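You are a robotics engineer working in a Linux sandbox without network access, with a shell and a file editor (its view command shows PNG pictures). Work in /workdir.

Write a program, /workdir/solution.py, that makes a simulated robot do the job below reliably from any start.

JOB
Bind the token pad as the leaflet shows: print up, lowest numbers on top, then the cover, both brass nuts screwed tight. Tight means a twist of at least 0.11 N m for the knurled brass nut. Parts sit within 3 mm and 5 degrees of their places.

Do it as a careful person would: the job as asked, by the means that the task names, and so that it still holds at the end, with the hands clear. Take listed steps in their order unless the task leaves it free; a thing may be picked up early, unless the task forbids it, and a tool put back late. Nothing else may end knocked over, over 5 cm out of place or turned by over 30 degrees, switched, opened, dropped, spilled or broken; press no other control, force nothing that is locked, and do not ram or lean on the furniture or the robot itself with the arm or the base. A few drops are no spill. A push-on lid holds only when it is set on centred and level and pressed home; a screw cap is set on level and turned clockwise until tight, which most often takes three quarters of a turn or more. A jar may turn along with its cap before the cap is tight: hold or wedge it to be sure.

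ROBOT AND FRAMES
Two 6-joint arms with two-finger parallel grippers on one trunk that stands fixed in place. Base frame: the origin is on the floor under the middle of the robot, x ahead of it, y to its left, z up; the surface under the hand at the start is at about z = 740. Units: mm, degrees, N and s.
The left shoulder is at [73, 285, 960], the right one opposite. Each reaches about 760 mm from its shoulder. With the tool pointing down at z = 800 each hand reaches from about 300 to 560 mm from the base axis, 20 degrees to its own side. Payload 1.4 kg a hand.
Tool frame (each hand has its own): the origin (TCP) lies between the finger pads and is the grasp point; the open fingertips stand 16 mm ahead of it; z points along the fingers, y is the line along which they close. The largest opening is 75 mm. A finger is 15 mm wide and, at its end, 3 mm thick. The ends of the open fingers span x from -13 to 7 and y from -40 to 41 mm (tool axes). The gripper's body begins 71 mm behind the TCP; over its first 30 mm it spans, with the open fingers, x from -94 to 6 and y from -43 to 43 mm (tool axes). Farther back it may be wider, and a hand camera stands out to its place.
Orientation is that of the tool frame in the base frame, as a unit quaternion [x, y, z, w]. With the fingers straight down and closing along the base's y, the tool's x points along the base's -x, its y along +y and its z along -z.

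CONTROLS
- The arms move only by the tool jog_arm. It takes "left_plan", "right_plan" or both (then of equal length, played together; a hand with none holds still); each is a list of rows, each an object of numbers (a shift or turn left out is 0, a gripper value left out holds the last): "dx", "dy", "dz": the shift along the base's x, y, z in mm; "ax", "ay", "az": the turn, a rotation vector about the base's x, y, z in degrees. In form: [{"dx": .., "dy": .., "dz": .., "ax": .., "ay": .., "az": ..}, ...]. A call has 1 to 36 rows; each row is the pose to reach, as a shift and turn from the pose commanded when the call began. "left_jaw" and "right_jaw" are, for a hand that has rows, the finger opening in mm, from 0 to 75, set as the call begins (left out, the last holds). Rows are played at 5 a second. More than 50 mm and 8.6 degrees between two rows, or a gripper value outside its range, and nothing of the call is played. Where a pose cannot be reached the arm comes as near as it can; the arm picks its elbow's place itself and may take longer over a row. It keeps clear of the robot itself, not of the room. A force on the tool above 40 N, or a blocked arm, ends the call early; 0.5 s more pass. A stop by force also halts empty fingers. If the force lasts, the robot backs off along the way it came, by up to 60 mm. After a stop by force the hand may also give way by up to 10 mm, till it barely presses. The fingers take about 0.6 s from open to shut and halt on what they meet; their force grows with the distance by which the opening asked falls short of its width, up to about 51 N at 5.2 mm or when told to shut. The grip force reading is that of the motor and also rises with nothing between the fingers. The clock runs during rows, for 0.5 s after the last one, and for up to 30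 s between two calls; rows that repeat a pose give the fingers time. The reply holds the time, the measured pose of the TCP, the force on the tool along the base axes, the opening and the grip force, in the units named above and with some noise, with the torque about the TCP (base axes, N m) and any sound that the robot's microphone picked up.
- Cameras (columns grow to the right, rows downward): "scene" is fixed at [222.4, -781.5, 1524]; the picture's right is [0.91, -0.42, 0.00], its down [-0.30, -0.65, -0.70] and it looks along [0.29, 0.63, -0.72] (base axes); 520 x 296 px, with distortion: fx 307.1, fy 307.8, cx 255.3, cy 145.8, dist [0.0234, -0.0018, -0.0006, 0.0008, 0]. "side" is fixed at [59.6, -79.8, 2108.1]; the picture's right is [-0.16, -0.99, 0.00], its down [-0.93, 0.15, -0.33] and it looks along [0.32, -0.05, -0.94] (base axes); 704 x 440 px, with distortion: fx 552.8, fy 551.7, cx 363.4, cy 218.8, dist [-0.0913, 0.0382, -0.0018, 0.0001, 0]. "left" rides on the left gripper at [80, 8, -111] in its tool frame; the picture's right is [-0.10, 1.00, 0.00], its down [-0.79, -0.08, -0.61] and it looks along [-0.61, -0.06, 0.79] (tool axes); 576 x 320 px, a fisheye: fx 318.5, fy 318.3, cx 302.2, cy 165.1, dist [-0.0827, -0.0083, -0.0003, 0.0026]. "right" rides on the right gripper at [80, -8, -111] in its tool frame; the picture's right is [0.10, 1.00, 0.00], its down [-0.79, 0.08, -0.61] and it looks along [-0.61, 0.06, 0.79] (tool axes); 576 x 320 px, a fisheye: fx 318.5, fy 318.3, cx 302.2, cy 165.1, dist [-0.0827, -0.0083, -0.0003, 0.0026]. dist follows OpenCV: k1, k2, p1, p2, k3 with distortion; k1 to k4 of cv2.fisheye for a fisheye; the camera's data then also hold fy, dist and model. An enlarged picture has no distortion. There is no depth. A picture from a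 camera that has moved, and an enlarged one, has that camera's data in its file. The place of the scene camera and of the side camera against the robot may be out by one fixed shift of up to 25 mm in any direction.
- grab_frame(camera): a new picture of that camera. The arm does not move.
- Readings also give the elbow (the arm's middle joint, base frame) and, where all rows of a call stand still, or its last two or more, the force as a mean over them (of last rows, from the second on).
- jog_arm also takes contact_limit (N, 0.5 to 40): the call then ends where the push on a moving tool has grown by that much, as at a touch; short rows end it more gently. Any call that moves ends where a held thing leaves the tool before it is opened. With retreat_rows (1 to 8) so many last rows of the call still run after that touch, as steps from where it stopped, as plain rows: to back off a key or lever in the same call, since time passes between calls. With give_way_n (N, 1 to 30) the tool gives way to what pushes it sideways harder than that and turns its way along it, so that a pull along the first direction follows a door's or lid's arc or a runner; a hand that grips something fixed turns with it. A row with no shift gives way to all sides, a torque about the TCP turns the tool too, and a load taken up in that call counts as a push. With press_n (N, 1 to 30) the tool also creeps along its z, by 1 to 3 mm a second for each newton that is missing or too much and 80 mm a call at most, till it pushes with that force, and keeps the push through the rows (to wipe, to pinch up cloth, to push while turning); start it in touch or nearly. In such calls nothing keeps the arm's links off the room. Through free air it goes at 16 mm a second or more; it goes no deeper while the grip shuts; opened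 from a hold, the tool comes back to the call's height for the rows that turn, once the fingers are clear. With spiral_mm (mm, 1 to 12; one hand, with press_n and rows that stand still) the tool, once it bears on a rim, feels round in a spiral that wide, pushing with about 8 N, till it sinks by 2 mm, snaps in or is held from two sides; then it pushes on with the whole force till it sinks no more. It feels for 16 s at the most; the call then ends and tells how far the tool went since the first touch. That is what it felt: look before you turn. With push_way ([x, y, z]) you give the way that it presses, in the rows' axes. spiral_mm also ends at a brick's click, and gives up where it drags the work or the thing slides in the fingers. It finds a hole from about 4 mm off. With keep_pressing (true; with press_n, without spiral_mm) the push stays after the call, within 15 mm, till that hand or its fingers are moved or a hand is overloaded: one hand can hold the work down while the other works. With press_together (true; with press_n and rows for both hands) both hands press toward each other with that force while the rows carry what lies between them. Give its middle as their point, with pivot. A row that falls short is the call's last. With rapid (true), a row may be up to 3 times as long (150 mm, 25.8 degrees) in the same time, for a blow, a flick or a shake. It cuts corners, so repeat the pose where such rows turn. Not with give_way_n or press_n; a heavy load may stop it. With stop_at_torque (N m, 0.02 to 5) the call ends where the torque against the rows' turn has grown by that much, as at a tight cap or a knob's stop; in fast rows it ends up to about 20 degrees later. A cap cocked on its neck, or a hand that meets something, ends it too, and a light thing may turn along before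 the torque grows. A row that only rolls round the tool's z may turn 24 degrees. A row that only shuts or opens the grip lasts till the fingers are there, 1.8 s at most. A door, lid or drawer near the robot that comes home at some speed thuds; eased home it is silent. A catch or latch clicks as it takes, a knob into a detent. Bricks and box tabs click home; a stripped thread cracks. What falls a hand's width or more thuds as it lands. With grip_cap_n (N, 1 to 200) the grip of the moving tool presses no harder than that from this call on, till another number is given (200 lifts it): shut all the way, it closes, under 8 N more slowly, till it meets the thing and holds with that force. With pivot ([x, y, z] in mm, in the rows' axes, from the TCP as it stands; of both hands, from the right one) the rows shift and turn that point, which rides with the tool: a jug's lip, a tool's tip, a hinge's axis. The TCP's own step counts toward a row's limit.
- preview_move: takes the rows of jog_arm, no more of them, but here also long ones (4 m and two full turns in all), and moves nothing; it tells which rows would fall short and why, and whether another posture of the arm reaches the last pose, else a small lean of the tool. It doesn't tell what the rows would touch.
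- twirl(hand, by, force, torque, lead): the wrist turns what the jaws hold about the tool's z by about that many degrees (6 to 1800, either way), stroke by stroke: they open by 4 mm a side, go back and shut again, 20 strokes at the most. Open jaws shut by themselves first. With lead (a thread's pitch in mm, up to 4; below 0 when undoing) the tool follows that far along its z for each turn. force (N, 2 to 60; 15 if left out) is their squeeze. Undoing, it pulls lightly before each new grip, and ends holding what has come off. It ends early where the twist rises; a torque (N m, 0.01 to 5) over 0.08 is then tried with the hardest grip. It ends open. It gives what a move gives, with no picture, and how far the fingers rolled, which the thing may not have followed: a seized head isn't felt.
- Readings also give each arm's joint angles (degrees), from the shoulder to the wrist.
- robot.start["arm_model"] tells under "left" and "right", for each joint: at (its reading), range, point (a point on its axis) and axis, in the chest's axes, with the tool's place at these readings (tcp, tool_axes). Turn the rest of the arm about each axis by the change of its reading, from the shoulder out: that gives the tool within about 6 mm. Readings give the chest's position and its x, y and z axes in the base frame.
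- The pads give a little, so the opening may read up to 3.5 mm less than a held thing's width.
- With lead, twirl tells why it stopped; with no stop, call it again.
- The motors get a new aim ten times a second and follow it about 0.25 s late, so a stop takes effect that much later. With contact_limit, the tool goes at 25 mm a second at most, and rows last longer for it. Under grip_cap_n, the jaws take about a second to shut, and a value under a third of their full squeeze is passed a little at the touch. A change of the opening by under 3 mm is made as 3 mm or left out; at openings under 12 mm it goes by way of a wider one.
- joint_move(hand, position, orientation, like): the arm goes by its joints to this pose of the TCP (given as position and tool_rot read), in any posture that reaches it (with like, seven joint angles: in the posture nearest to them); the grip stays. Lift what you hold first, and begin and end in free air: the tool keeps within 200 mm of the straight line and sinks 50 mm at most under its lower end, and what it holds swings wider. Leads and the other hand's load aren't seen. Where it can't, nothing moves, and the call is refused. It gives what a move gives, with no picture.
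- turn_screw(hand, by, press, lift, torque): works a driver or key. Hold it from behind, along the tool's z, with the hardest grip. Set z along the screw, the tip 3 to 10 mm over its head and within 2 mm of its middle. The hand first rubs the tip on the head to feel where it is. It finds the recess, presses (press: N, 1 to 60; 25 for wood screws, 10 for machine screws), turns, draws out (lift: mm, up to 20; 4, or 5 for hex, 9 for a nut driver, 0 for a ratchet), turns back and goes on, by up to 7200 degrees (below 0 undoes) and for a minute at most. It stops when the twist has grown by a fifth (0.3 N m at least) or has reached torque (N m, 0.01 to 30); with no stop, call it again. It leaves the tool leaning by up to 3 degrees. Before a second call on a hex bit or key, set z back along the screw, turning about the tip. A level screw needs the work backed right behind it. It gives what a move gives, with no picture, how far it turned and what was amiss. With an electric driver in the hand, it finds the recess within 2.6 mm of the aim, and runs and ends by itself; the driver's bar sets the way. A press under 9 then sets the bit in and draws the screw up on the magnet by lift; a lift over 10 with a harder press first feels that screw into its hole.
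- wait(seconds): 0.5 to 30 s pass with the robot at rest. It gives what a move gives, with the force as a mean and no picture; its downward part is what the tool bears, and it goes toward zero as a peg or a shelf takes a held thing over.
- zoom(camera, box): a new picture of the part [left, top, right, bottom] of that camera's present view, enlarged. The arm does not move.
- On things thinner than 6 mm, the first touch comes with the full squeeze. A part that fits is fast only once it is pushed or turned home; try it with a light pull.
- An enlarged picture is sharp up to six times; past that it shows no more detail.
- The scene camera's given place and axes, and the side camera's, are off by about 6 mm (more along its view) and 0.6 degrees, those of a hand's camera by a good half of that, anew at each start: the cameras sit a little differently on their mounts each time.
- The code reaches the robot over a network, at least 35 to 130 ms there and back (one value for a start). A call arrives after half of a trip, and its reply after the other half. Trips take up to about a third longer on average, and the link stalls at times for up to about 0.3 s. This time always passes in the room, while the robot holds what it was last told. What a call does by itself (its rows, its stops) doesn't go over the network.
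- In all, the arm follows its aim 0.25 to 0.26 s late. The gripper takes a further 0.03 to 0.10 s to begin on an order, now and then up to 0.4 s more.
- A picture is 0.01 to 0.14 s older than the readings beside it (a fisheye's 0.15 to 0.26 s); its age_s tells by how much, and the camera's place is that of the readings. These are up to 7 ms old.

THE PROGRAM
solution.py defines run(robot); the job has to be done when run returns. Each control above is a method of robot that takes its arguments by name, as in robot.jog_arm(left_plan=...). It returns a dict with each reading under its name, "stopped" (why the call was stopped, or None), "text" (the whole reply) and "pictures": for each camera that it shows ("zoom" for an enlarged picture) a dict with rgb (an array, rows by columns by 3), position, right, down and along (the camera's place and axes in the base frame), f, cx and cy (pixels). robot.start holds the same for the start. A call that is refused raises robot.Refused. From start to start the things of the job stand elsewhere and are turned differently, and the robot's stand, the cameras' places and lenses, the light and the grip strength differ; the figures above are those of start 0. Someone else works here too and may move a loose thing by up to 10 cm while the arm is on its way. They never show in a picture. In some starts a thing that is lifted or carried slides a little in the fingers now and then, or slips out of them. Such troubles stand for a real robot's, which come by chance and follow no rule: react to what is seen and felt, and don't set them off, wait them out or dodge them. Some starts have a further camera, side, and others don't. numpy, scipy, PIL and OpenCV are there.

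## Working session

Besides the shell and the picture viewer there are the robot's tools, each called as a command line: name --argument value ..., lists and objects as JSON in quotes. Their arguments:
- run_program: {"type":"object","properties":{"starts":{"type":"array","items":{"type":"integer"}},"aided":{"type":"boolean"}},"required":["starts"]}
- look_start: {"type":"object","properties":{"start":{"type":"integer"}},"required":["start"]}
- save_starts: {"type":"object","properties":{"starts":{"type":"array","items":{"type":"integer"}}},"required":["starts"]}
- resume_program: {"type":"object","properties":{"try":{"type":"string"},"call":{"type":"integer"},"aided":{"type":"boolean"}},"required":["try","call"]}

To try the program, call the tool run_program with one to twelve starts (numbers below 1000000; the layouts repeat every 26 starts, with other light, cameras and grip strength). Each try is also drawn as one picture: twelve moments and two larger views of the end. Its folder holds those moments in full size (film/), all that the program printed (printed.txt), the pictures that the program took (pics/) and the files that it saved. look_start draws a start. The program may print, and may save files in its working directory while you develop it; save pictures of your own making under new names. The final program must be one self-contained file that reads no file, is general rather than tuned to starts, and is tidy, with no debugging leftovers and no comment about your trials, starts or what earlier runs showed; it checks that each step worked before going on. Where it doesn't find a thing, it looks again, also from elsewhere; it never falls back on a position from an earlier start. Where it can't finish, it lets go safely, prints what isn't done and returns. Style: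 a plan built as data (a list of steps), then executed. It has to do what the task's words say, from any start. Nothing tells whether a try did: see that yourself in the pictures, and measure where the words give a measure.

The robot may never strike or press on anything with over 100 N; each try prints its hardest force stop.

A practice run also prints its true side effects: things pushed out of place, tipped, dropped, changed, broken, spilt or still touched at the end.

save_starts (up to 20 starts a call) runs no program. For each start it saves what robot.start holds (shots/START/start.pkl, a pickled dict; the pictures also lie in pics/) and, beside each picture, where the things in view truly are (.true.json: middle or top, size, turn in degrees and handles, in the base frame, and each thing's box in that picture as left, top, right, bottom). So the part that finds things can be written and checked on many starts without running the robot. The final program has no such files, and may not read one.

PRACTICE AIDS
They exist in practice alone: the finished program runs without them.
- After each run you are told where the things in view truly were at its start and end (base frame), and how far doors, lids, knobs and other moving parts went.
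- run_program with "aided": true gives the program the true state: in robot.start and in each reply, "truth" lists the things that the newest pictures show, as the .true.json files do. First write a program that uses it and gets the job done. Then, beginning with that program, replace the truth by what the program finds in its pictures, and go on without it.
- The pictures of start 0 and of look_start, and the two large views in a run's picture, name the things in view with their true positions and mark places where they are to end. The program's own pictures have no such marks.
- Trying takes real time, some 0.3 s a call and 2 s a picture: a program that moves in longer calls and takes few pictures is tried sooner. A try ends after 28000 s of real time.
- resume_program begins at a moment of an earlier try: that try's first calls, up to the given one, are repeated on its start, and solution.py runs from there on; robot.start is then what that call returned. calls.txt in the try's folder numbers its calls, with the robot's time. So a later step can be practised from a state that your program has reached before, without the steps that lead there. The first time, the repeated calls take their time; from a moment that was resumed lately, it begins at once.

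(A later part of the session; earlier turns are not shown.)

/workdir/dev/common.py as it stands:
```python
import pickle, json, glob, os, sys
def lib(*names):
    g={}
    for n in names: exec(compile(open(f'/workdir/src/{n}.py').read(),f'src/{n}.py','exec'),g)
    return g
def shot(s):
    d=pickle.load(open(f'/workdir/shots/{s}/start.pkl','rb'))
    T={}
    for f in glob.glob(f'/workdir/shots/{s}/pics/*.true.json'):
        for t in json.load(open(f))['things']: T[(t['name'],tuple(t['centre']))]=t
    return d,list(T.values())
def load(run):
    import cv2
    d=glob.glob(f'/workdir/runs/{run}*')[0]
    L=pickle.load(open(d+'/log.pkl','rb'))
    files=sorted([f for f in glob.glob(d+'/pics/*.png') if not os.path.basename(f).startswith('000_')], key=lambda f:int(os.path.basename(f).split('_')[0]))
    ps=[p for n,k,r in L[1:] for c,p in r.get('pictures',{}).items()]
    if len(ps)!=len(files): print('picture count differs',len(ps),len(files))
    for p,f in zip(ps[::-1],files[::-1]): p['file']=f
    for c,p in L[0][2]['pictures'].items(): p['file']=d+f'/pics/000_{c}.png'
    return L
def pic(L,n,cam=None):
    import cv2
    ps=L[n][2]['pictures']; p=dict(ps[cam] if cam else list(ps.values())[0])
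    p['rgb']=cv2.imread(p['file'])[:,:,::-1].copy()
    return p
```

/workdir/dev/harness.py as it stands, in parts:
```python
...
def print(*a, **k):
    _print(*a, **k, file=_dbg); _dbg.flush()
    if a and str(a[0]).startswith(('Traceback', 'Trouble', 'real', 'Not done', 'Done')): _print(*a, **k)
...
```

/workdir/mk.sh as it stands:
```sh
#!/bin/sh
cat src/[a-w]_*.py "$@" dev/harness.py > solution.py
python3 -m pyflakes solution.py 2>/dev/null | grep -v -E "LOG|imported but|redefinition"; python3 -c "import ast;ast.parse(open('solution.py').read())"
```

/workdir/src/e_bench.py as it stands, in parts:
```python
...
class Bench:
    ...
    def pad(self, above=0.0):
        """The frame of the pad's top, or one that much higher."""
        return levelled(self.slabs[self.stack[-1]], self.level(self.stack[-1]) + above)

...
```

View /workdir/dev/t.png

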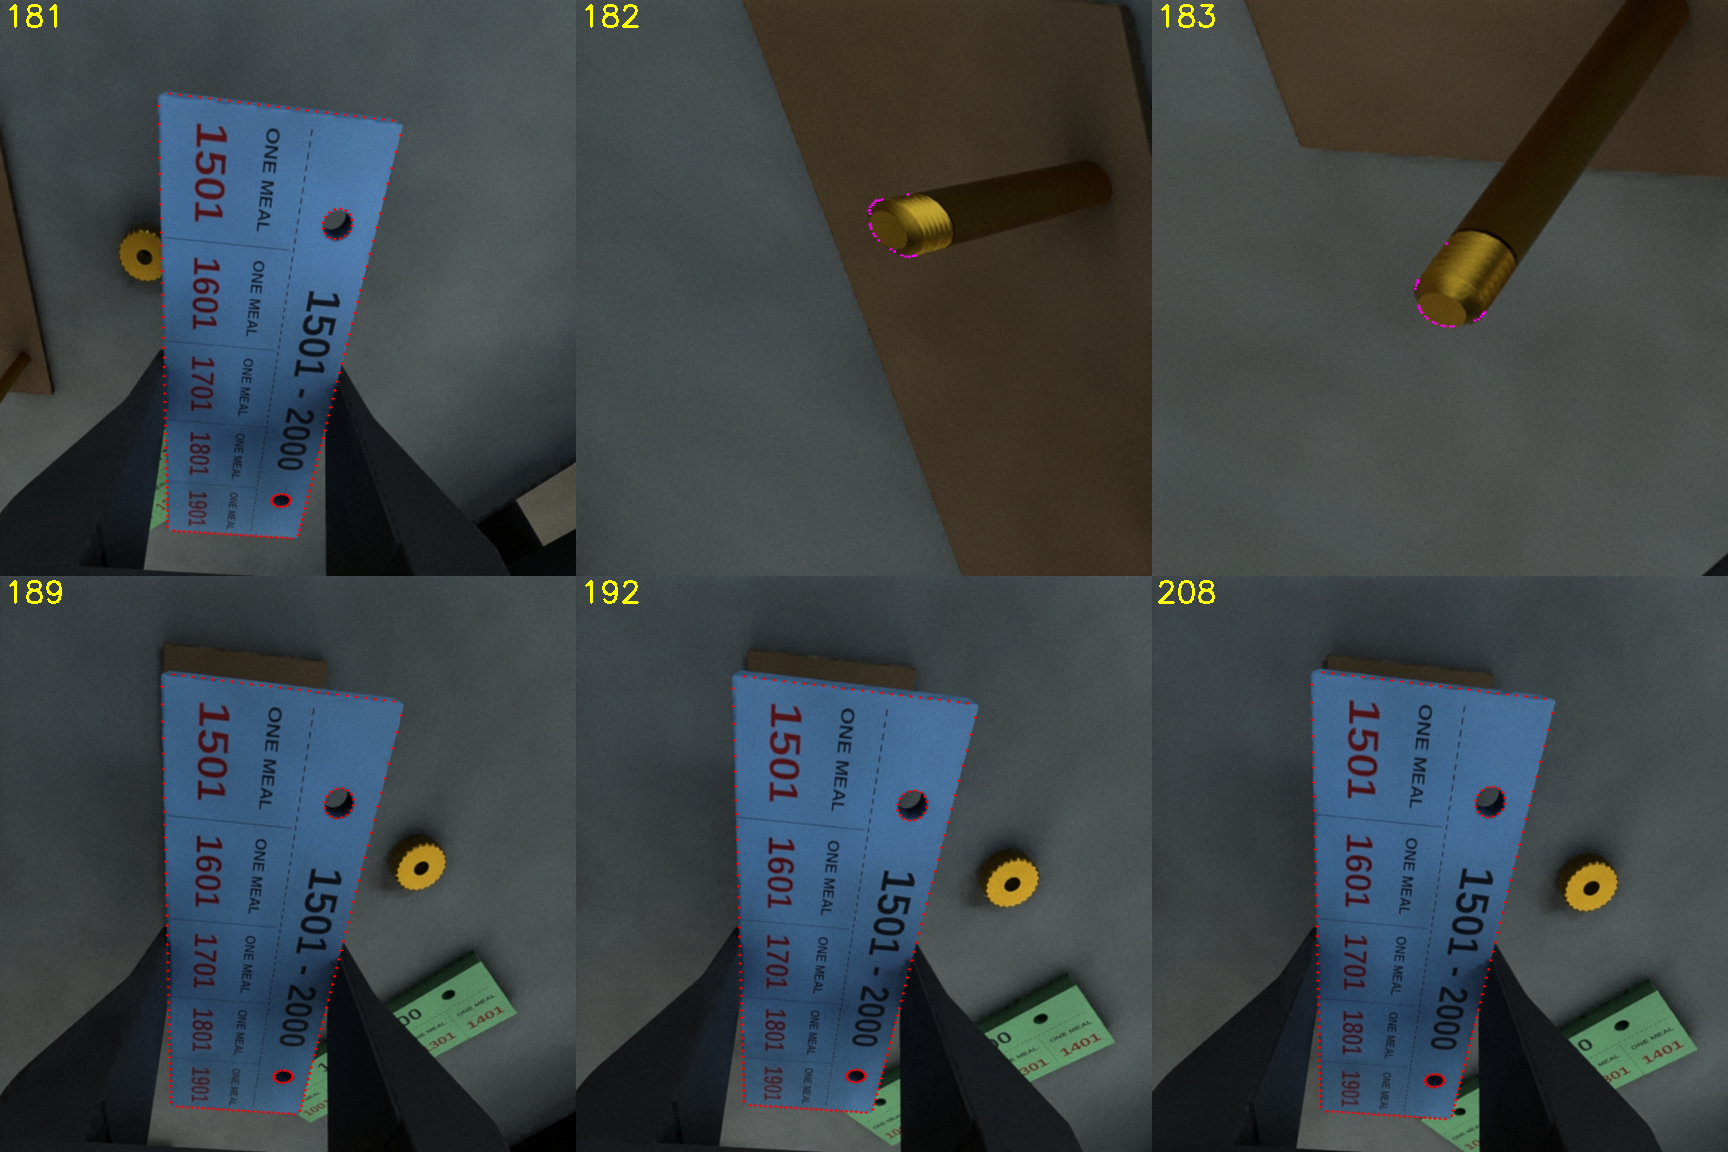

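```bash
cd /workdir && for d in runs/038_start* runs/040_start*; do echo -n "$(basename $d): "; grep -E "RESULT (blue|green|yellow|pink|cover)" $d/dbg.txt | head -14 | awk '{printf "%s%s ", substr($3,1,1), ($4=="PASS"?"+":"-")}'; echo; done; cat rs.sh; grep -n "CHECKPOINT" runs/040_start47/dbg.txt | head -3
cat > dev/a1.py <<'E'


def run(robot):
    r = robot.grab_frame(camera='right')
    for t in r['truth']:
        if 'blue' in t['name'] or 'board' in t['name']:
            print('Trouble', {k: t[k] for k in t if k != 'box'})
    print('Trouble', r['right_position'], r['right_tool_rot'])
E
./mk.sh dev/a1.py
```

```text
038_start0: b+ g- g- g+ y+ p+ c+ 
038_start11: b+ g+ y+ p+ c+ 
038_start13: b+ g+ y+ p+ c- c+ 
038_start2: b+ g+ y+ p+ c+ 
038_start5: b- b+ g+ y- y+ p+ c+ 
038_start8: b+ g+ y+ p+ c+ 
040_start27: b+ g+ y+ p+ c+ 
040_start29: b+ g+ y+ p+ c+ 
040_start33: b+ g+ y+ p+ c+ 
040_start35: b+ g+ y+ p+ c+ 
040_start36: b+ g+ y+ p+ c+ 
040_start41: b+ g+ y+ p+ c+ 
040_start42: b+ g+ y+ p+ c+ 
040_start43: b- b+ g+ y+ p+ c+ 
040_start44: b+ g+ y+ p+ c- c+ 
040_start45: 
040_start46: b+ g+ y+ p+ c+ 
040_start47: b- b- b- b- b- b- b- b- b- b- b- b- b- b- 
#!/bin/sh
# rs.sh run tag extra.py... : build with an embedded checkpoint
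run=$1; tag=$2; shift; shift
./mk.sh "$@"
python3 - $run $tag <<'P'
import sys,glob,pickle,base64,zlib
f=glob.glob(f'runs/{sys.argv[1]}*/ck_{sys.argv[2]}.pkl')[0]; raw=open(f,'rb').read()
open('solution.py','a').write('STATE = %r\n'%base64.b64encode(zlib.compress(raw)).decode())
print(f,'call',pickle.loads(raw)['call'])
P
77:107 CHECKPOINT parts0 107
100:136 CHECKPOINT back1 136
717:892 CHECKPOINT hands9 892
```

resume_program --try "040_start47" --call 189 --aided true

```text
start 47: the program ran to its end; ended at 270 s after 1 calls; force stops 0; side effects: vr pad blue is still touched; picture: runs/041_start47/film.png
truly, at the start (base frame, mm): back board middle [463.0, 4.0, 767.0], turned -91.0 degrees; blue token wad middle [619.0, 367.0, 745.0], turned -17.0 degrees; green token wad middle [333.0, -40.0, 745.0], turned -103.0 degrees; yellow token wad middle [376.0, 205.0, 745.0], turned -62.0 degrees; pink token wad middle [644.0, -168.0, 745.0], turned 90.0 degrees; red pad cover middle [603.0, 35.0, 755.0], turned -103.0 degrees; knurled brass nut middle [512.0, 199.0, 745.0], turned -40.0 degrees; knurled brass nut middle [411.0, -136.0, 745.0], turned 117.0 degrees; cover rest middle [603.0, 35.0, 747.0], turned -103.0 degrees
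truly, at the end (base frame, mm): back board middle [476.0, -89.0, 767.0], turned 120.0 degrees; blue token wad middle [473.0, -91.0, 806.0], turned 120.0 degrees; green token wad middle [333.0, -40.0, 745.0], turned -103.0 degrees; yellow token wad middle [376.0, 205.0, 745.0], turned -62.0 degrees; pink token wad middle [644.0, -168.0, 745.0], turned 90.0 degrees; red pad cover middle [603.0, 35.0, 755.0], turned -103.0 degrees; knurled brass nut middle [512.0, 199.0, 745.0], turned -40.0 degrees; knurled brass nut middle [411.0, -136.0, 745.0], turned 117.0 degrees; cover rest middle [603.0, 35.0, 747.0], turned -103.0 degrees; leaflet middle [822.0, 43.0, 873.0], turned -89.0 degrees
Trouble {'name': 'back board', 'centre': [476.0, -89.0, 767.0], 'size': [150.0, 54.0, 55.0], 'yaw': 120.0, 'tilt': 0, 'foot_top_z': [740.0, 795.0]}
Trouble {'name': 'blue token wad', 'centre': [473.0, -91.0, 806.0], 'size': [150.0, 54.0, 10.0], 'yaw': 120.0, 'tilt': 6, 'foot_top_z': [795.0, 817.0]}
Traceback (most recent call last):
  File "solution.py", line 1890, in run
    _run(L)
    ~~~~^^^
  File "solution.py", line 1860, in run
    print('Trouble', r['right_position'], r['right_tool_rot'])
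                     ~^^^^^^^^^^^^^^^^^^
KeyError: 'right_position'

real 1 calls 1
```

```bash
cd /workdir && grep -E "round" runs/040_start45/dbg.txt | head -12 | cut -c1-120; python3 - <<'E'
import pickle,glob,numpy as np
np.set_printoptions(suppress=True,precision=1,linewidth=200)
for d in sorted(glob.glob('runs/040_start*')+glob.glob('runs/038_start*')):
    st=pickle.load(open(d+'/ck_parts0.pkl','rb')); b=st['bench']
    print(d[5:],len(b['slabs']),'slabs',len(b['nuts']),'nuts',len(b['rests']),'rests', 'foot', st['cal']['state'][10:13], st['cal']['state'][28:31])
E
cd dev && python3 - <<'E'
from common import *
L=load('040_start45')
print([ (n,round(r['view']['tool'][0,3]),round(r['view']['tool'][1,3]),k['box'][2]-k['box'][0]) for n,(c,k,r) in enumerate(L[:90]) if c=='zoom' and k['box'][2]-k['box'][0]>440])
E
```

```text
18 round [507.69 335.12 746.87] tilt 0.0 score 0.92 found 1.0 err 0.097
24 round [265.56  31.31 752.4 ] tilt 0.0 score 0.79 found 0.97 err 0.066
32 round [265.54  33.14 754.42] tilt 0.0 score 0.69 found 0.9 err 0.036
41 round [509.06 339.09 744.77] tilt 0.0 score 0.9 found 1.0 err 0.058
48 round [506.61 337.31 748.15] tilt 0.0 score 0.9 found 1.0 err 0.087
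65 round [263.9   30.05 751.77] tilt 0.0 score 0.9 found 1.0 err 0.094
71 round [264.58  32.98 745.51] tilt 0.0 score 0.84 found 0.97 err 0.063
038_start0 6 slabs 1 nuts 1 rests foot [-2.  -0.8  0. ] [1.9 0.8 0. ]
038_start11 6 slabs 1 nuts 1 rests foot [-8.3 -0.6  0.1] [8.4 0.6 0.2]
038_start13 6 slabs 2 nuts 1 rests foot [5.4 1.3 0.1] [-5.4 -1.3 -0.1]
038_start2 6 slabs 2 nuts 1 rests foot [-1.2 -0.9 -0.5] [1.2 0.9 0.2]
038_start5 6 slabs 1 nuts 1 rests foot [-5.8 -1.8  0.1] [5.8 1.8 0. ]
038_start8 6 slabs 2 nuts 1 rests foot [7.5 1.4 0.1] [-7.6 -1.4  0.8]
040_start27 6 slabs 2 nuts 1 rests foot [-0.7  1.  -0.2] [ 0.7 -1.  -0.2]
040_start29 6 slabs 2 nuts 1 rests foot [ 6.3 -0.2  0. ] [-6.3  0.2 -0.2]
040_start33 6 slabs 1 nuts 1 rests foot [-9.  -1.2 -0.2] [9.1 1.2 0. ]
040_start35 6 slabs 2 nuts 1 rests foot [-5.1  1.3 -0.5] [ 5.2 -1.3  0.1]
040_start36 6 slabs 2 nuts 1 rests foot [ 1.6  1.4 -0.3] [-1.6 -1.4 -0.2]
040_start41 6 slabs 2 nuts 1 rests foot [-4.4  0.5 -0.3] [ 4.4 -0.5  0.8]
040_start42 6 slabs 2 nuts 1 rests foot [ 0.2 -0.8 -0.6] [-0.1  0.8 -0.1]
040_start43 6 slabs 2 nuts 1 rests foot [-1.7  2.2 -0.8] [ 1.7 -2.2 -0.2]
040_start44 6 slabs 1 nuts 1 rests foot [-6.7  0.6  0.5] [ 6.8 -0.6 -0.6]
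040_start45 6 slabs 1 nuts 1 rests foot [-3.1  0.2 -0.3] [ 3.1 -0.2  0.4]
040_start46 6 slabs 2 nuts 1 rests foot [1.8 1.3 0.2] [-1.8 -1.3 -0. ]
040_start47 6 slabs 2 nuts 1 rests foot [-5.9 -2.5 -0.2] [ 5.9  2.5 -0.5]
[(14, 310, 300, 460), (21, 209, 86, 460), (27, 300, 59, 460), (35, 387, 212, 460), (44, 371, 414, 460), (57, 310, -302, 460), (62, 209, -87, 460), (68, 300, -58, 460), (74, 388, -213, 460), (81, 371, -413, 460)]
```

```bash
cd /workdir && cat > dev/tight.py <<'E'
import re,sys,glob
for d in sorted(glob.glob(f'/workdir/runs/{sys.argv[1]}*')):
    seq=[]; yaw=None
    for line in open(d+'/dbg.txt'):
        l=line.split()
        if len(l)>1 and l[1]=='tighten':
            f=re.findall(r'\[([^\]]*)\]',line)[0].split()
            seq.append((float(l[2]),float(l[4]),float(l[6]),float(f[2]),l[-1]))
        elif len(l)>3 and l[1]=='fit' and l[3]=='cover' and l[4]=='True':
            y=float(re.findall(r'\] (-?[\d.]+) tilt',line)[0]); p=[float(v) for v in re.findall(r'\[([^\]]*)\]',line)[1].split()]
            if seq:
                print(d.split('start')[1],len(seq),' | '.join(f'{a:.2f} T{b:.3f} g{c:.0f} F{e:.0f}' for a,b,c,e,_ in seq[-4:]),'push',seq[-1][4],f'pad turned {(y-yaw+180)%360-180:.0f}'); seq=[]
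            yaw=y
E
python3 dev/tight.py 040; for s in 33 41 46; do grep -B3 "can't reach" runs/040_start$s/dbg.txt | cut -c1-130; done; grep -B7 -A12 "isn't down" runs/040_start27/dbg.txt | cut -c1-130
```

```text
27 21 5.99 T0.150 g6 F24 | 6.01 T0.120 g5 F24 | 6.04 T0.138 g5 F24 | 6.07 T0.165 g5 F25 push 48 pad turned -33
27 5 6.12 T-0.090 g2 F22 | 6.14 T0.140 g1 F24 | 6.16 T0.152 g5 F24 | 6.19 T0.170 g5 F24 push 48 pad turned -19
27 19 5.94 T-0.037 g3 F22 | 5.96 T0.017 g2 F21 | 5.99 T0.083 g2 F21 | 6.01 T0.193 g2 F22 push 70 pad turned -4
29 19 5.94 T0.050 g5 F23 | 5.96 T0.077 g5 F22 | 5.99 T0.127 g4 F23 | 6.01 T0.197 g4 F23 push 60 pad turned -7
29 21 5.99 T0.085 g2 F21 | 6.02 T0.157 g2 F21 | 6.04 T0.195 g1 F21 | 6.06 T0.192 g5 F19 push 57 pad turned -13
33 17 5.88 T0.035 g4 F23 | 5.91 T0.052 g3 F23 | 5.93 T0.127 g4 F24 | 5.96 T0.168 g3 F23 push 66 pad turned -3
33 20 5.96 T0.042 g2 F21 | 5.99 T0.120 g2 F22 | 6.01 T0.150 g2 F21 | 6.04 T0.210 g2 F21 push 70 pad turned -8
35 22 6.02 T0.133 g5 F23 | 6.04 T0.123 g5 F22 | 6.07 T0.147 g5 F22 | 6.09 T0.163 g5 F23 push 64 pad turned -33
35 19 5.94 T-0.050 g4 F24 | 5.97 T0.042 g4 F24 | 5.99 T0.085 g4 F23 | 6.02 T0.163 g4 F22 push 65 pad turned -4
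36 19 5.94 T0.058 g5 F21 | 5.96 T0.072 g5 F23 | 5.99 T0.118 g5 F23 | 6.01 T0.173 g5 F23 push 62 pad turned -6
36 21 5.99 T0.085 g5 F23 | 6.01 T0.125 g4 F23 | 6.04 T0.152 g4 F22 | 6.06 T0.198 g4 F24 push 59 pad turned -14
41 35 6.38 T0.070 g2 F21 | 6.40 T0.068 g5 F18 | 6.43 T0.127 g5 F20 | 6.45 T0.188 g4 F24 push 70 pad turned -6
41 19 5.94 T0.010 g6 F24 | 5.96 T0.012 g5 F23 | 5.99 T0.082 g5 F23 | 6.02 T0.173 g5 F23 push 45 pad turned -5
42 22 6.01 T0.100 g6 F24 | 6.04 T0.122 g6 F23 | 6.06 T0.133 g6 F23 | 6.09 T0.133 g6 F23 push 51 pad turned -47
42 22 6.02 T-0.025 g5 F23 | 6.05 T0.057 g4 F23 | 6.07 T0.118 g5 F23 | 6.10 T0.188 g4 F24 push 70 pad turned -5
43 20 5.96 T0.037 g4 F23 | 5.99 T0.062 g4 F22 | 6.01 T0.148 g3 F23 | 6.04 T0.185 g3 F23 push 66 pad turned -7
43 29 6.20 T0.092 g2 F20 | 6.23 T0.095 g2 F19 | 6.25 T0.132 g2 F20 | 6.28 T0.132 g2 F18 push 70 pad turned -74
44 21 5.99 T0.050 g6 F23 | 6.02 T0.033 g6 F24 | 6.05 T0.078 g6 F24 | 6.07 T0.172 g5 F23 push 50 pad turned -6
44 22 6.02 T0.010 g3 F20 | 6.05 T0.020 g4 F20 | 6.07 T0.150 g3 F20 | 6.10 T0.202 g3 F21 push 69 pad turned -7
46 19 5.94 T0.038 g2 F21 | 5.96 T0.080 g2 F24 | 5.99 T0.138 g2 F23 | 6.01 T0.197 g2 F23 push 64 pad turned -5
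46 21 5.99 T-0.005 g4 F22 | 6.02 T0.025 g4 F22 | 6.04 T0.110 g4 F24 | 6.07 T0.175 g4 F24 push 70 pad turned -7
134 shut [ 4.67 -0.67  1.16 -0.08 -1.12 -0.43] 53.4 16.5
141 fit left blue True [0.88 0.83 0.8  0.66 0.56 0.31] [692.31 303.63 828.78] -48.79 tilt 2.25 []
141 inhand [12.75  4.77 -0.2  -0.49 -0.74  7.05]
Trouble: the left hand can't reach that far
325 shut [-0.61 -0.01 -4.37  0.29  0.22  0.29] 54.6 17.1
329 fit right cover True [0.58 0.33 0.8  0.39 0.06 0.75] [691.72 -75.43 819.31] -119.4 tilt 6.16 []
329 inhand [-21.82  20.02  -6.33   1.98  -5.39  -7.61]
Trouble: the right hand can't reach that far
353 shut [-0.84 -0.48 -4.33  0.    0.1   0.  ] 53.0 16.5
357 fit right cover True [0.42 0.92 0.59 0.68 0.75 0.69] [632.52 -47.18 825.26] -114.18 tilt 0.88 []
357 inhand [-14.86   1.62   0.08   0.54   0.19  -8.15]
Trouble: the right hand can't reach that far
645 tighten 6.04 torque 0.138 gap 5.3 19.4 [-1.6  1.6 24.2] [358.85 123.36 804.56] 48
651 tighten 6.07 torque 0.165 gap 5.3 19.4 [-1.3 -0.4 24.6] [356.98 122.67 804.56] 48
657 fit left cover True [1.   1.   0.86 1.   0.   0.31] [387.99  78.81 786.41] -34.1 tilt 0.37 [0.45 1.  ]
657 cal left cover False [ -9.42 -30.03  -0.29  -0.11  -0.35 -33.54] 9773.5
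657 cal left cover True [ 0.   -0.   -0.29 -0.21 -0.3  -0.  ] 0.8
659 round [355.13 122.11 799.46] tilt 0.0 score 0.76 found 0.75 err 0.021
659 on post 0 [ 0.33  0.37 14.34]
Trouble: the nut isn't down on the cover
662 fit left cover True [1.   1.   0.86 1.   0.   0.44] [387.83  78.7  786.62] -34.17 tilt 0.28 [0.49 1.  ]
662 cal left cover False [ 0.01 -0.3  -0.08 -0.2  -0.2  -0.03] 0.7
664 round [354.93 121.88 799.5 ] tilt 0.0 score 0.78 found 0.72 err 0.021
664 on post 0 [ 0.1   0.17 14.34]
667 round [356.21 122.29 795.65] tilt 0.0 score 0.76 found 0.69 err 0.171
669 regrip [ 1.09 -0.7   0.  ] [-0.36  0.55 -1.97] 20.7
673 tighten 6.09 torque 0.01 gap 3.4 20.5 [-2.6  3.4 20.9] [355.26 120.74 803.14] 41
675 tighten 6.12 torque -0.09 gap 2.2 19.6 [-2.3  4.3 21.5] [355.92 120.64 801.92] 46
682 tighten 6.14 torque 0.14 gap 1.4 19.5 [-2.1  3.5 24.2] [356.41 118.91 800.98] 50
686 round [356.6  118.07 797.59] tilt 0.0 score 0.76 found 0.67 err 0.081
689 regrip [-0.   -2.46  0.  ] [-0.98 -0.26 -1.05] 19.5
699 tighten 6.16 torque 0.152 gap 5.3 19.5 [-2.5  3.2 24.2] [354.46 114.74 804.48] 48
```

```bash
cd /workdir && python3 - <<'E'
import re,sys,pickle,numpy as np
np.set_printoptions(suppress=True,precision=1,linewidth=200)
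for s,nut in ((43,1),(42,0),(35,0),(27,0),(46,0),(44,1),(29,0)):
    d=f'runs/040_start{s}'; L=pickle.load(open(d+'/log.pkl','rb'))
    st=pickle.load(open(d+('/ck_first7.pkl' if nut else '/ck_cover6.pkl'),'rb')); pad=st['bench']['slabs']['cover']; R=pad[:3,:3]
    end=pickle.load(open(d+('/ck_second8.pkl' if nut else '/ck_first7.pkl'),'rb'))['call']
    rows=[]; hand=None
    for line in open(d+'/dbg.txt'):
        l=line.split()
        if len(l)>2 and l[0].isdigit() and st['call']<int(l[0])<end:
            n=int(l[0])
            if l[1]=='regrip': rows.append(f'  {n} regrip')
            if l[1]=='tighten' and float(l[2])>5.92:
                hand='left' if 'left_plan' in next(L[k][1] for k in range(n,0,-1) if L[k][0]=='jog_arm') else 'right'
                r=L[n][2]; p=np.array([float(v) for v in re.findall(r'\[([^\]]*)\]',line)[1].split()])
                rows.append(f"  {n} {l[2]} T{float(l[4]):.3f} F{R.T@r[hand+'_wrist_force']} M{100*R.T@r[hand+'_moment']} at{R.T@(p-pad[:3,3])}")
    k=next(i for i,r in enumerate(rows) if 'T' in r)
    print(s,'post',nut,hand,'pad',pad[:2,3],round(np.degrees(np.arctan2(R[1,0],R[0,0]))),'last regrip',[r for r in rows[:k]][-1]); print('\n'.join(rows[k:][:15 if s==43 else 7]))
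E
```

```text
43 post 1 left pad [404.1 -74.2] 152 last regrip   829 regrip
  838 5.94 T-0.020 F[ 6.5 -4.9 21.6] M[-17.1 -31.7   5. ] at[48.2 15.8 17.6]
  839 5.97 T0.010 F[ 3.  -3.8 21.4] M[-15.8 -29.9   8. ] at[48.1 16.2 17.5]
  840 5.99 T0.040 F[ 2.6 -3.  21.3] M[-24. -23.  11.] at[47.7 16.2 17.2]
  846 6.02 T0.110 F[ 4.1 -2.7 21.1] M[-26.9 -32.4  12. ] at[47.5 16.6 17.2]
  852 6.05 T0.063 F[ 3.1 -1.  19.5] M[-28.4 -27.6   8. ] at[47.7 17.  15.9]
  853 6.08 T-0.060 F[ 3.8 -1.2 18.9] M[-38.4 -21.5   1. ] at[47.5 16.9 14.1]
  861 regrip
  867 regrip
  877 6.1 T0.075 F[ 4.8 -2.4 17.6] M[-28.1 -41.   15. ] at[48.8 19.  18.1]
  885 6.12 T0.117 F[ 5.8 -3.1 20.3] M[-31.  -48.2  19. ] at[46.  23.6 16.9]
  891 6.15 T0.100 F[ 4.6 -1.4 19.4] M[-28.2 -53.5  13. ] at[44.4 27.3 16.5]
  897 6.17 T0.078 F[ 2.7 -1.6 18.8] M[-35.5 -48.3  12. ] at[44.4 31.1 16.1]
  903 6.2 T0.092 F[ 1.7 -0.8 19.9] M[-43.5 -48.1  13. ] at[44.7 34.2 15.9]
  909 6.23 T0.095 F[ 2.  -0.5 19.4] M[-38.7 -44.4  13. ] at[46.1 35.6 15.8]
  915 6.25 T0.132 F[ 2.1 -0.6 19.6] M[-30.4 -38.8  10. ] at[47.5 36.8 15.7]
42 post 0 right pad [ 465.1 -279.4] 59 last regrip   581 regrip
  592 5.93 T0.043 F[-0.6  3.8 21.4] M[48.2  3.4 12. ] at[-40.8  16.9  18.9]
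  599 5.96 T0.105 F[-0.1  4.6 23.9] M[40.6  2.3 10. ] at[-41.3  15.3  18.4]
  605 5.99 T0.103 F[ 0.5  2.7 23.3] M[33.8 -1.8 13. ] at[-42.4  12.8  18.3]
  611 6.01 T0.100 F[-0.6  1.7 23.6] M[ 40.5 -13.   10. ] at[-43.8  10.7  18.2]
  617 6.04 T0.122 F[-0.6  1.7 23.1] M[30.7 -8.4 11. ] at[-45.4   9.2  18.2]
  623 6.06 T0.133 F[-1.6  2.2 23.2] M[ 18.9 -12.   12. ] at[-47.5   8.1  18.1]
  629 6.09 T0.133 F[-1.7  1.7 23.4] M[16.6 -0.5 17. ] at[-48.9   7.6  17.9]
35 post 0 right pad [403.  22.] 60 last regrip   568 regrip
  585 5.94 T-0.010 F[-2.2  3.4 22.7] M[23.9 30.8  5. ] at[-40.7  18.5  18.3]
  586 5.96 T0.045 F[-4.5  3.3 22.1] M[ 9.2 20.2 12. ] at[-40.1  17.9  18.4]
  592 5.99 T0.110 F[-1.6  2.1 22.8] M[27.4 24.7 12. ] at[-39.7  17.5  18. ]
  598 6.02 T0.133 F[-1.7  1.6 22.9] M[22.6 20.9 16. ] at[-39.3  16.7  17.7]
  604 6.04 T0.123 F[-0.6  1.  21.9] M[28.6 18.5 16. ] at[-40.   14.   17.8]
  611 6.07 T0.147 F[-1.7 -0.3 22.1] M[20.  11.4 19. ] at[-40.9  12.3  17.3]
  617 6.09 T0.163 F[-2.4  1.  22.6] M[19.4 14.5 18. ] at[-42.   11.4  16.9]
27 post 0 left pad [397.9 109.2] 0 last regrip   609 regrip
  620 5.94 T0.043 F[-1.8  3.5 22. ] M[26.7 38.2  5.9] at[-37.6  21.4  18.6]
  626 5.96 T0.090 F[-1.7  4.1 21.8] M[17.7 37.2 14.9] at[-37.1  20.3  18.4]
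  633 5.99 T0.150 F[-1.8  2.4 24.5] M[33.7 36.3 18.9] at[-36.5  19.   18. ]
  639 6.01 T0.120 F[-0.9  2.2 24.4] M[22.7 30.2 14. ] at[-37.4  16.3  18. ]
  645 6.04 T0.138 F[-1.6  1.6 24.2] M[25.8 28.2 15. ] at[-39.1  13.9  17.7]
  651 6.07 T0.165 F[-1.3 -0.4 24.6] M[19.8 26.2 18. ] at[-41.   13.2  17.7]
  669 regrip
46 post 0 right pad [435.8 -92.5] 120 last regrip   591 regrip
  603 5.94 T0.038 F[ 1.3  2.  21.3] M[ 36.  -25.6   3.1] at[-47.9  14.9  14.9]
  610 5.96 T0.080 F[ 1.6  2.6 23.8] M[ 43.6 -26.5  11. ] at[-48.5  14.2  14.5]
  616 5.99 T0.138 F[ 1.3  2.9 22.9] M[ 39.9 -28.9  15.1] at[-48.9  14.2  14.3]
  622 6.01 T0.197 F[ 1.3  2.1 22.7] M[ 29.6 -34.5  22.1] at[-48.9  14.3  14.1]
44 post 1 left pad [423.6 146.1] -29 last regrip   860 regrip
  868 5.94 T-0.030 F[-5.7  1.6 20.3] M[ 1.9 44.4  3.9] at[65.9 25.9 17. ]
  869 5.97 T-0.010 F[-5.1  0.6 21.2] M[ 2.3 43.5  5.9] at[66.2 25.9 16.8]
  870 5.99 T-0.060 F[-1.2  1.3 20.1] M[-2.2 33.   0.9] at[66.7 25.6 16.9]
  871 6.02 T0.010 F[-4.9 -0.2 19.7] M[10.3 35.3  8. ] at[66.8 25.5 16.6]
  872 6.05 T0.020 F[-4.7  0.4 20.3] M[ 0.6 30.   8.9] at[66.8 25.2 16.7]
  878 6.07 T0.150 F[ 2.7  1.4 20.5] M[13.1 30.1 20. ] at[67.9 25.1 16.5]
  884 6.1 T0.202 F[-3.8 -1.8 21.2] M[ 6.3 19.5 23. ] at[68.  25.8 16. ]
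29 post 0 right pad [417.4 -61.4] 119 last regrip   560 regrip
  567 5.94 T0.050 F[ 2.3  4.7 23.1] M[ 16.7 -15.   10.3] at[-39.6  23.5  24.4]
  573 5.96 T0.077 F[ 1.7  3.4 21.5] M[ 25.3 -14.1  11.2] at[-40.1  22.9  24.4]
  580 5.99 T0.127 F[ 1.4  1.6 23.1] M[ 26.7 -21.7  13.4] at[-40.8  21.6  23.8]
  586 6.01 T0.197 F[ 1.2  2.8 22.6] M[ 25.3 -21.9  27.4] at[-41.1  21.3  23.4]
```

```bash
cd /workdir && ls src dev && wc -l src/*.py && cat mk.sh rs.sh
```

```text
dev:
a1.py
col.py
common.py
draw.py
e1.py
e10.py
e2.py
e3.py
e4.py
e5.py
e6.py
e7.py
e8.py
e9.py
err.pkl
harness.py
kin0.py
m1.png
m2.png
m3.png
m4.png
m5.png
meas.py
mont.py
n1.py
n2.py
n3.py
n4.py
n5.py
nc.py
nuts.pkl
ov.py
p1.py
rd.py
res.py
s1.py
slips.py
src_v1
src_v2
src_v3
t.png
t_cal.py
t_err.py
t_fit.py
t_fr.py
t_kin.py
t_nut.py
t_nut2.py
t_nut3.py
t_pad.py
t_plan.py
t_post0.py
t_reach.py
t_round.py
t_tip.py
tight.py
tile.py
v.py
v2.py
x_common.py

src:
a_geom.py
b_cam.py
c_vision.py
d_robot.py
e_bench.py
f_plan.py
g_work.py
h_stack.py
i_nuts.py
j_main.py
  166 src/a_geom.py
   44 src/b_cam.py
  382 src/c_vision.py
  345 src/d_robot.py
  173 src/e_bench.py
  166 src/f_plan.py
  207 src/g_work.py
  127 src/h_stack.py
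  198 src/i_nuts.py
   44 src/j_main.py
 1852 total
#!/bin/sh
cat src/[a-w]_*.py "$@" dev/harness.py > solution.py
python3 -m pyflakes solution.py 2>/dev/null | grep -v -E "LOG|imported but|redefinition"; python3 -c "import ast;ast.parse(open('solution.py').read())"
#!/bin/sh
# rs.sh run tag extra.py... : build with an embedded checkpoint
run=$1; tag=$2; shift; shift
./mk.sh "$@"
python3 - $run $tag <<'P'
import sys,glob,pickle,base64,zlib
f=glob.glob(f'runs/{sys.argv[1]}*/ck_{sys.argv[2]}.pkl')[0]; raw=open(f,'rb').read()
open('solution.py','a').write('STATE = %r\n'%base64.b64encode(zlib.compress(raw)).decode())
print(f,'call',pickle.loads(raw)['call'])
P
```

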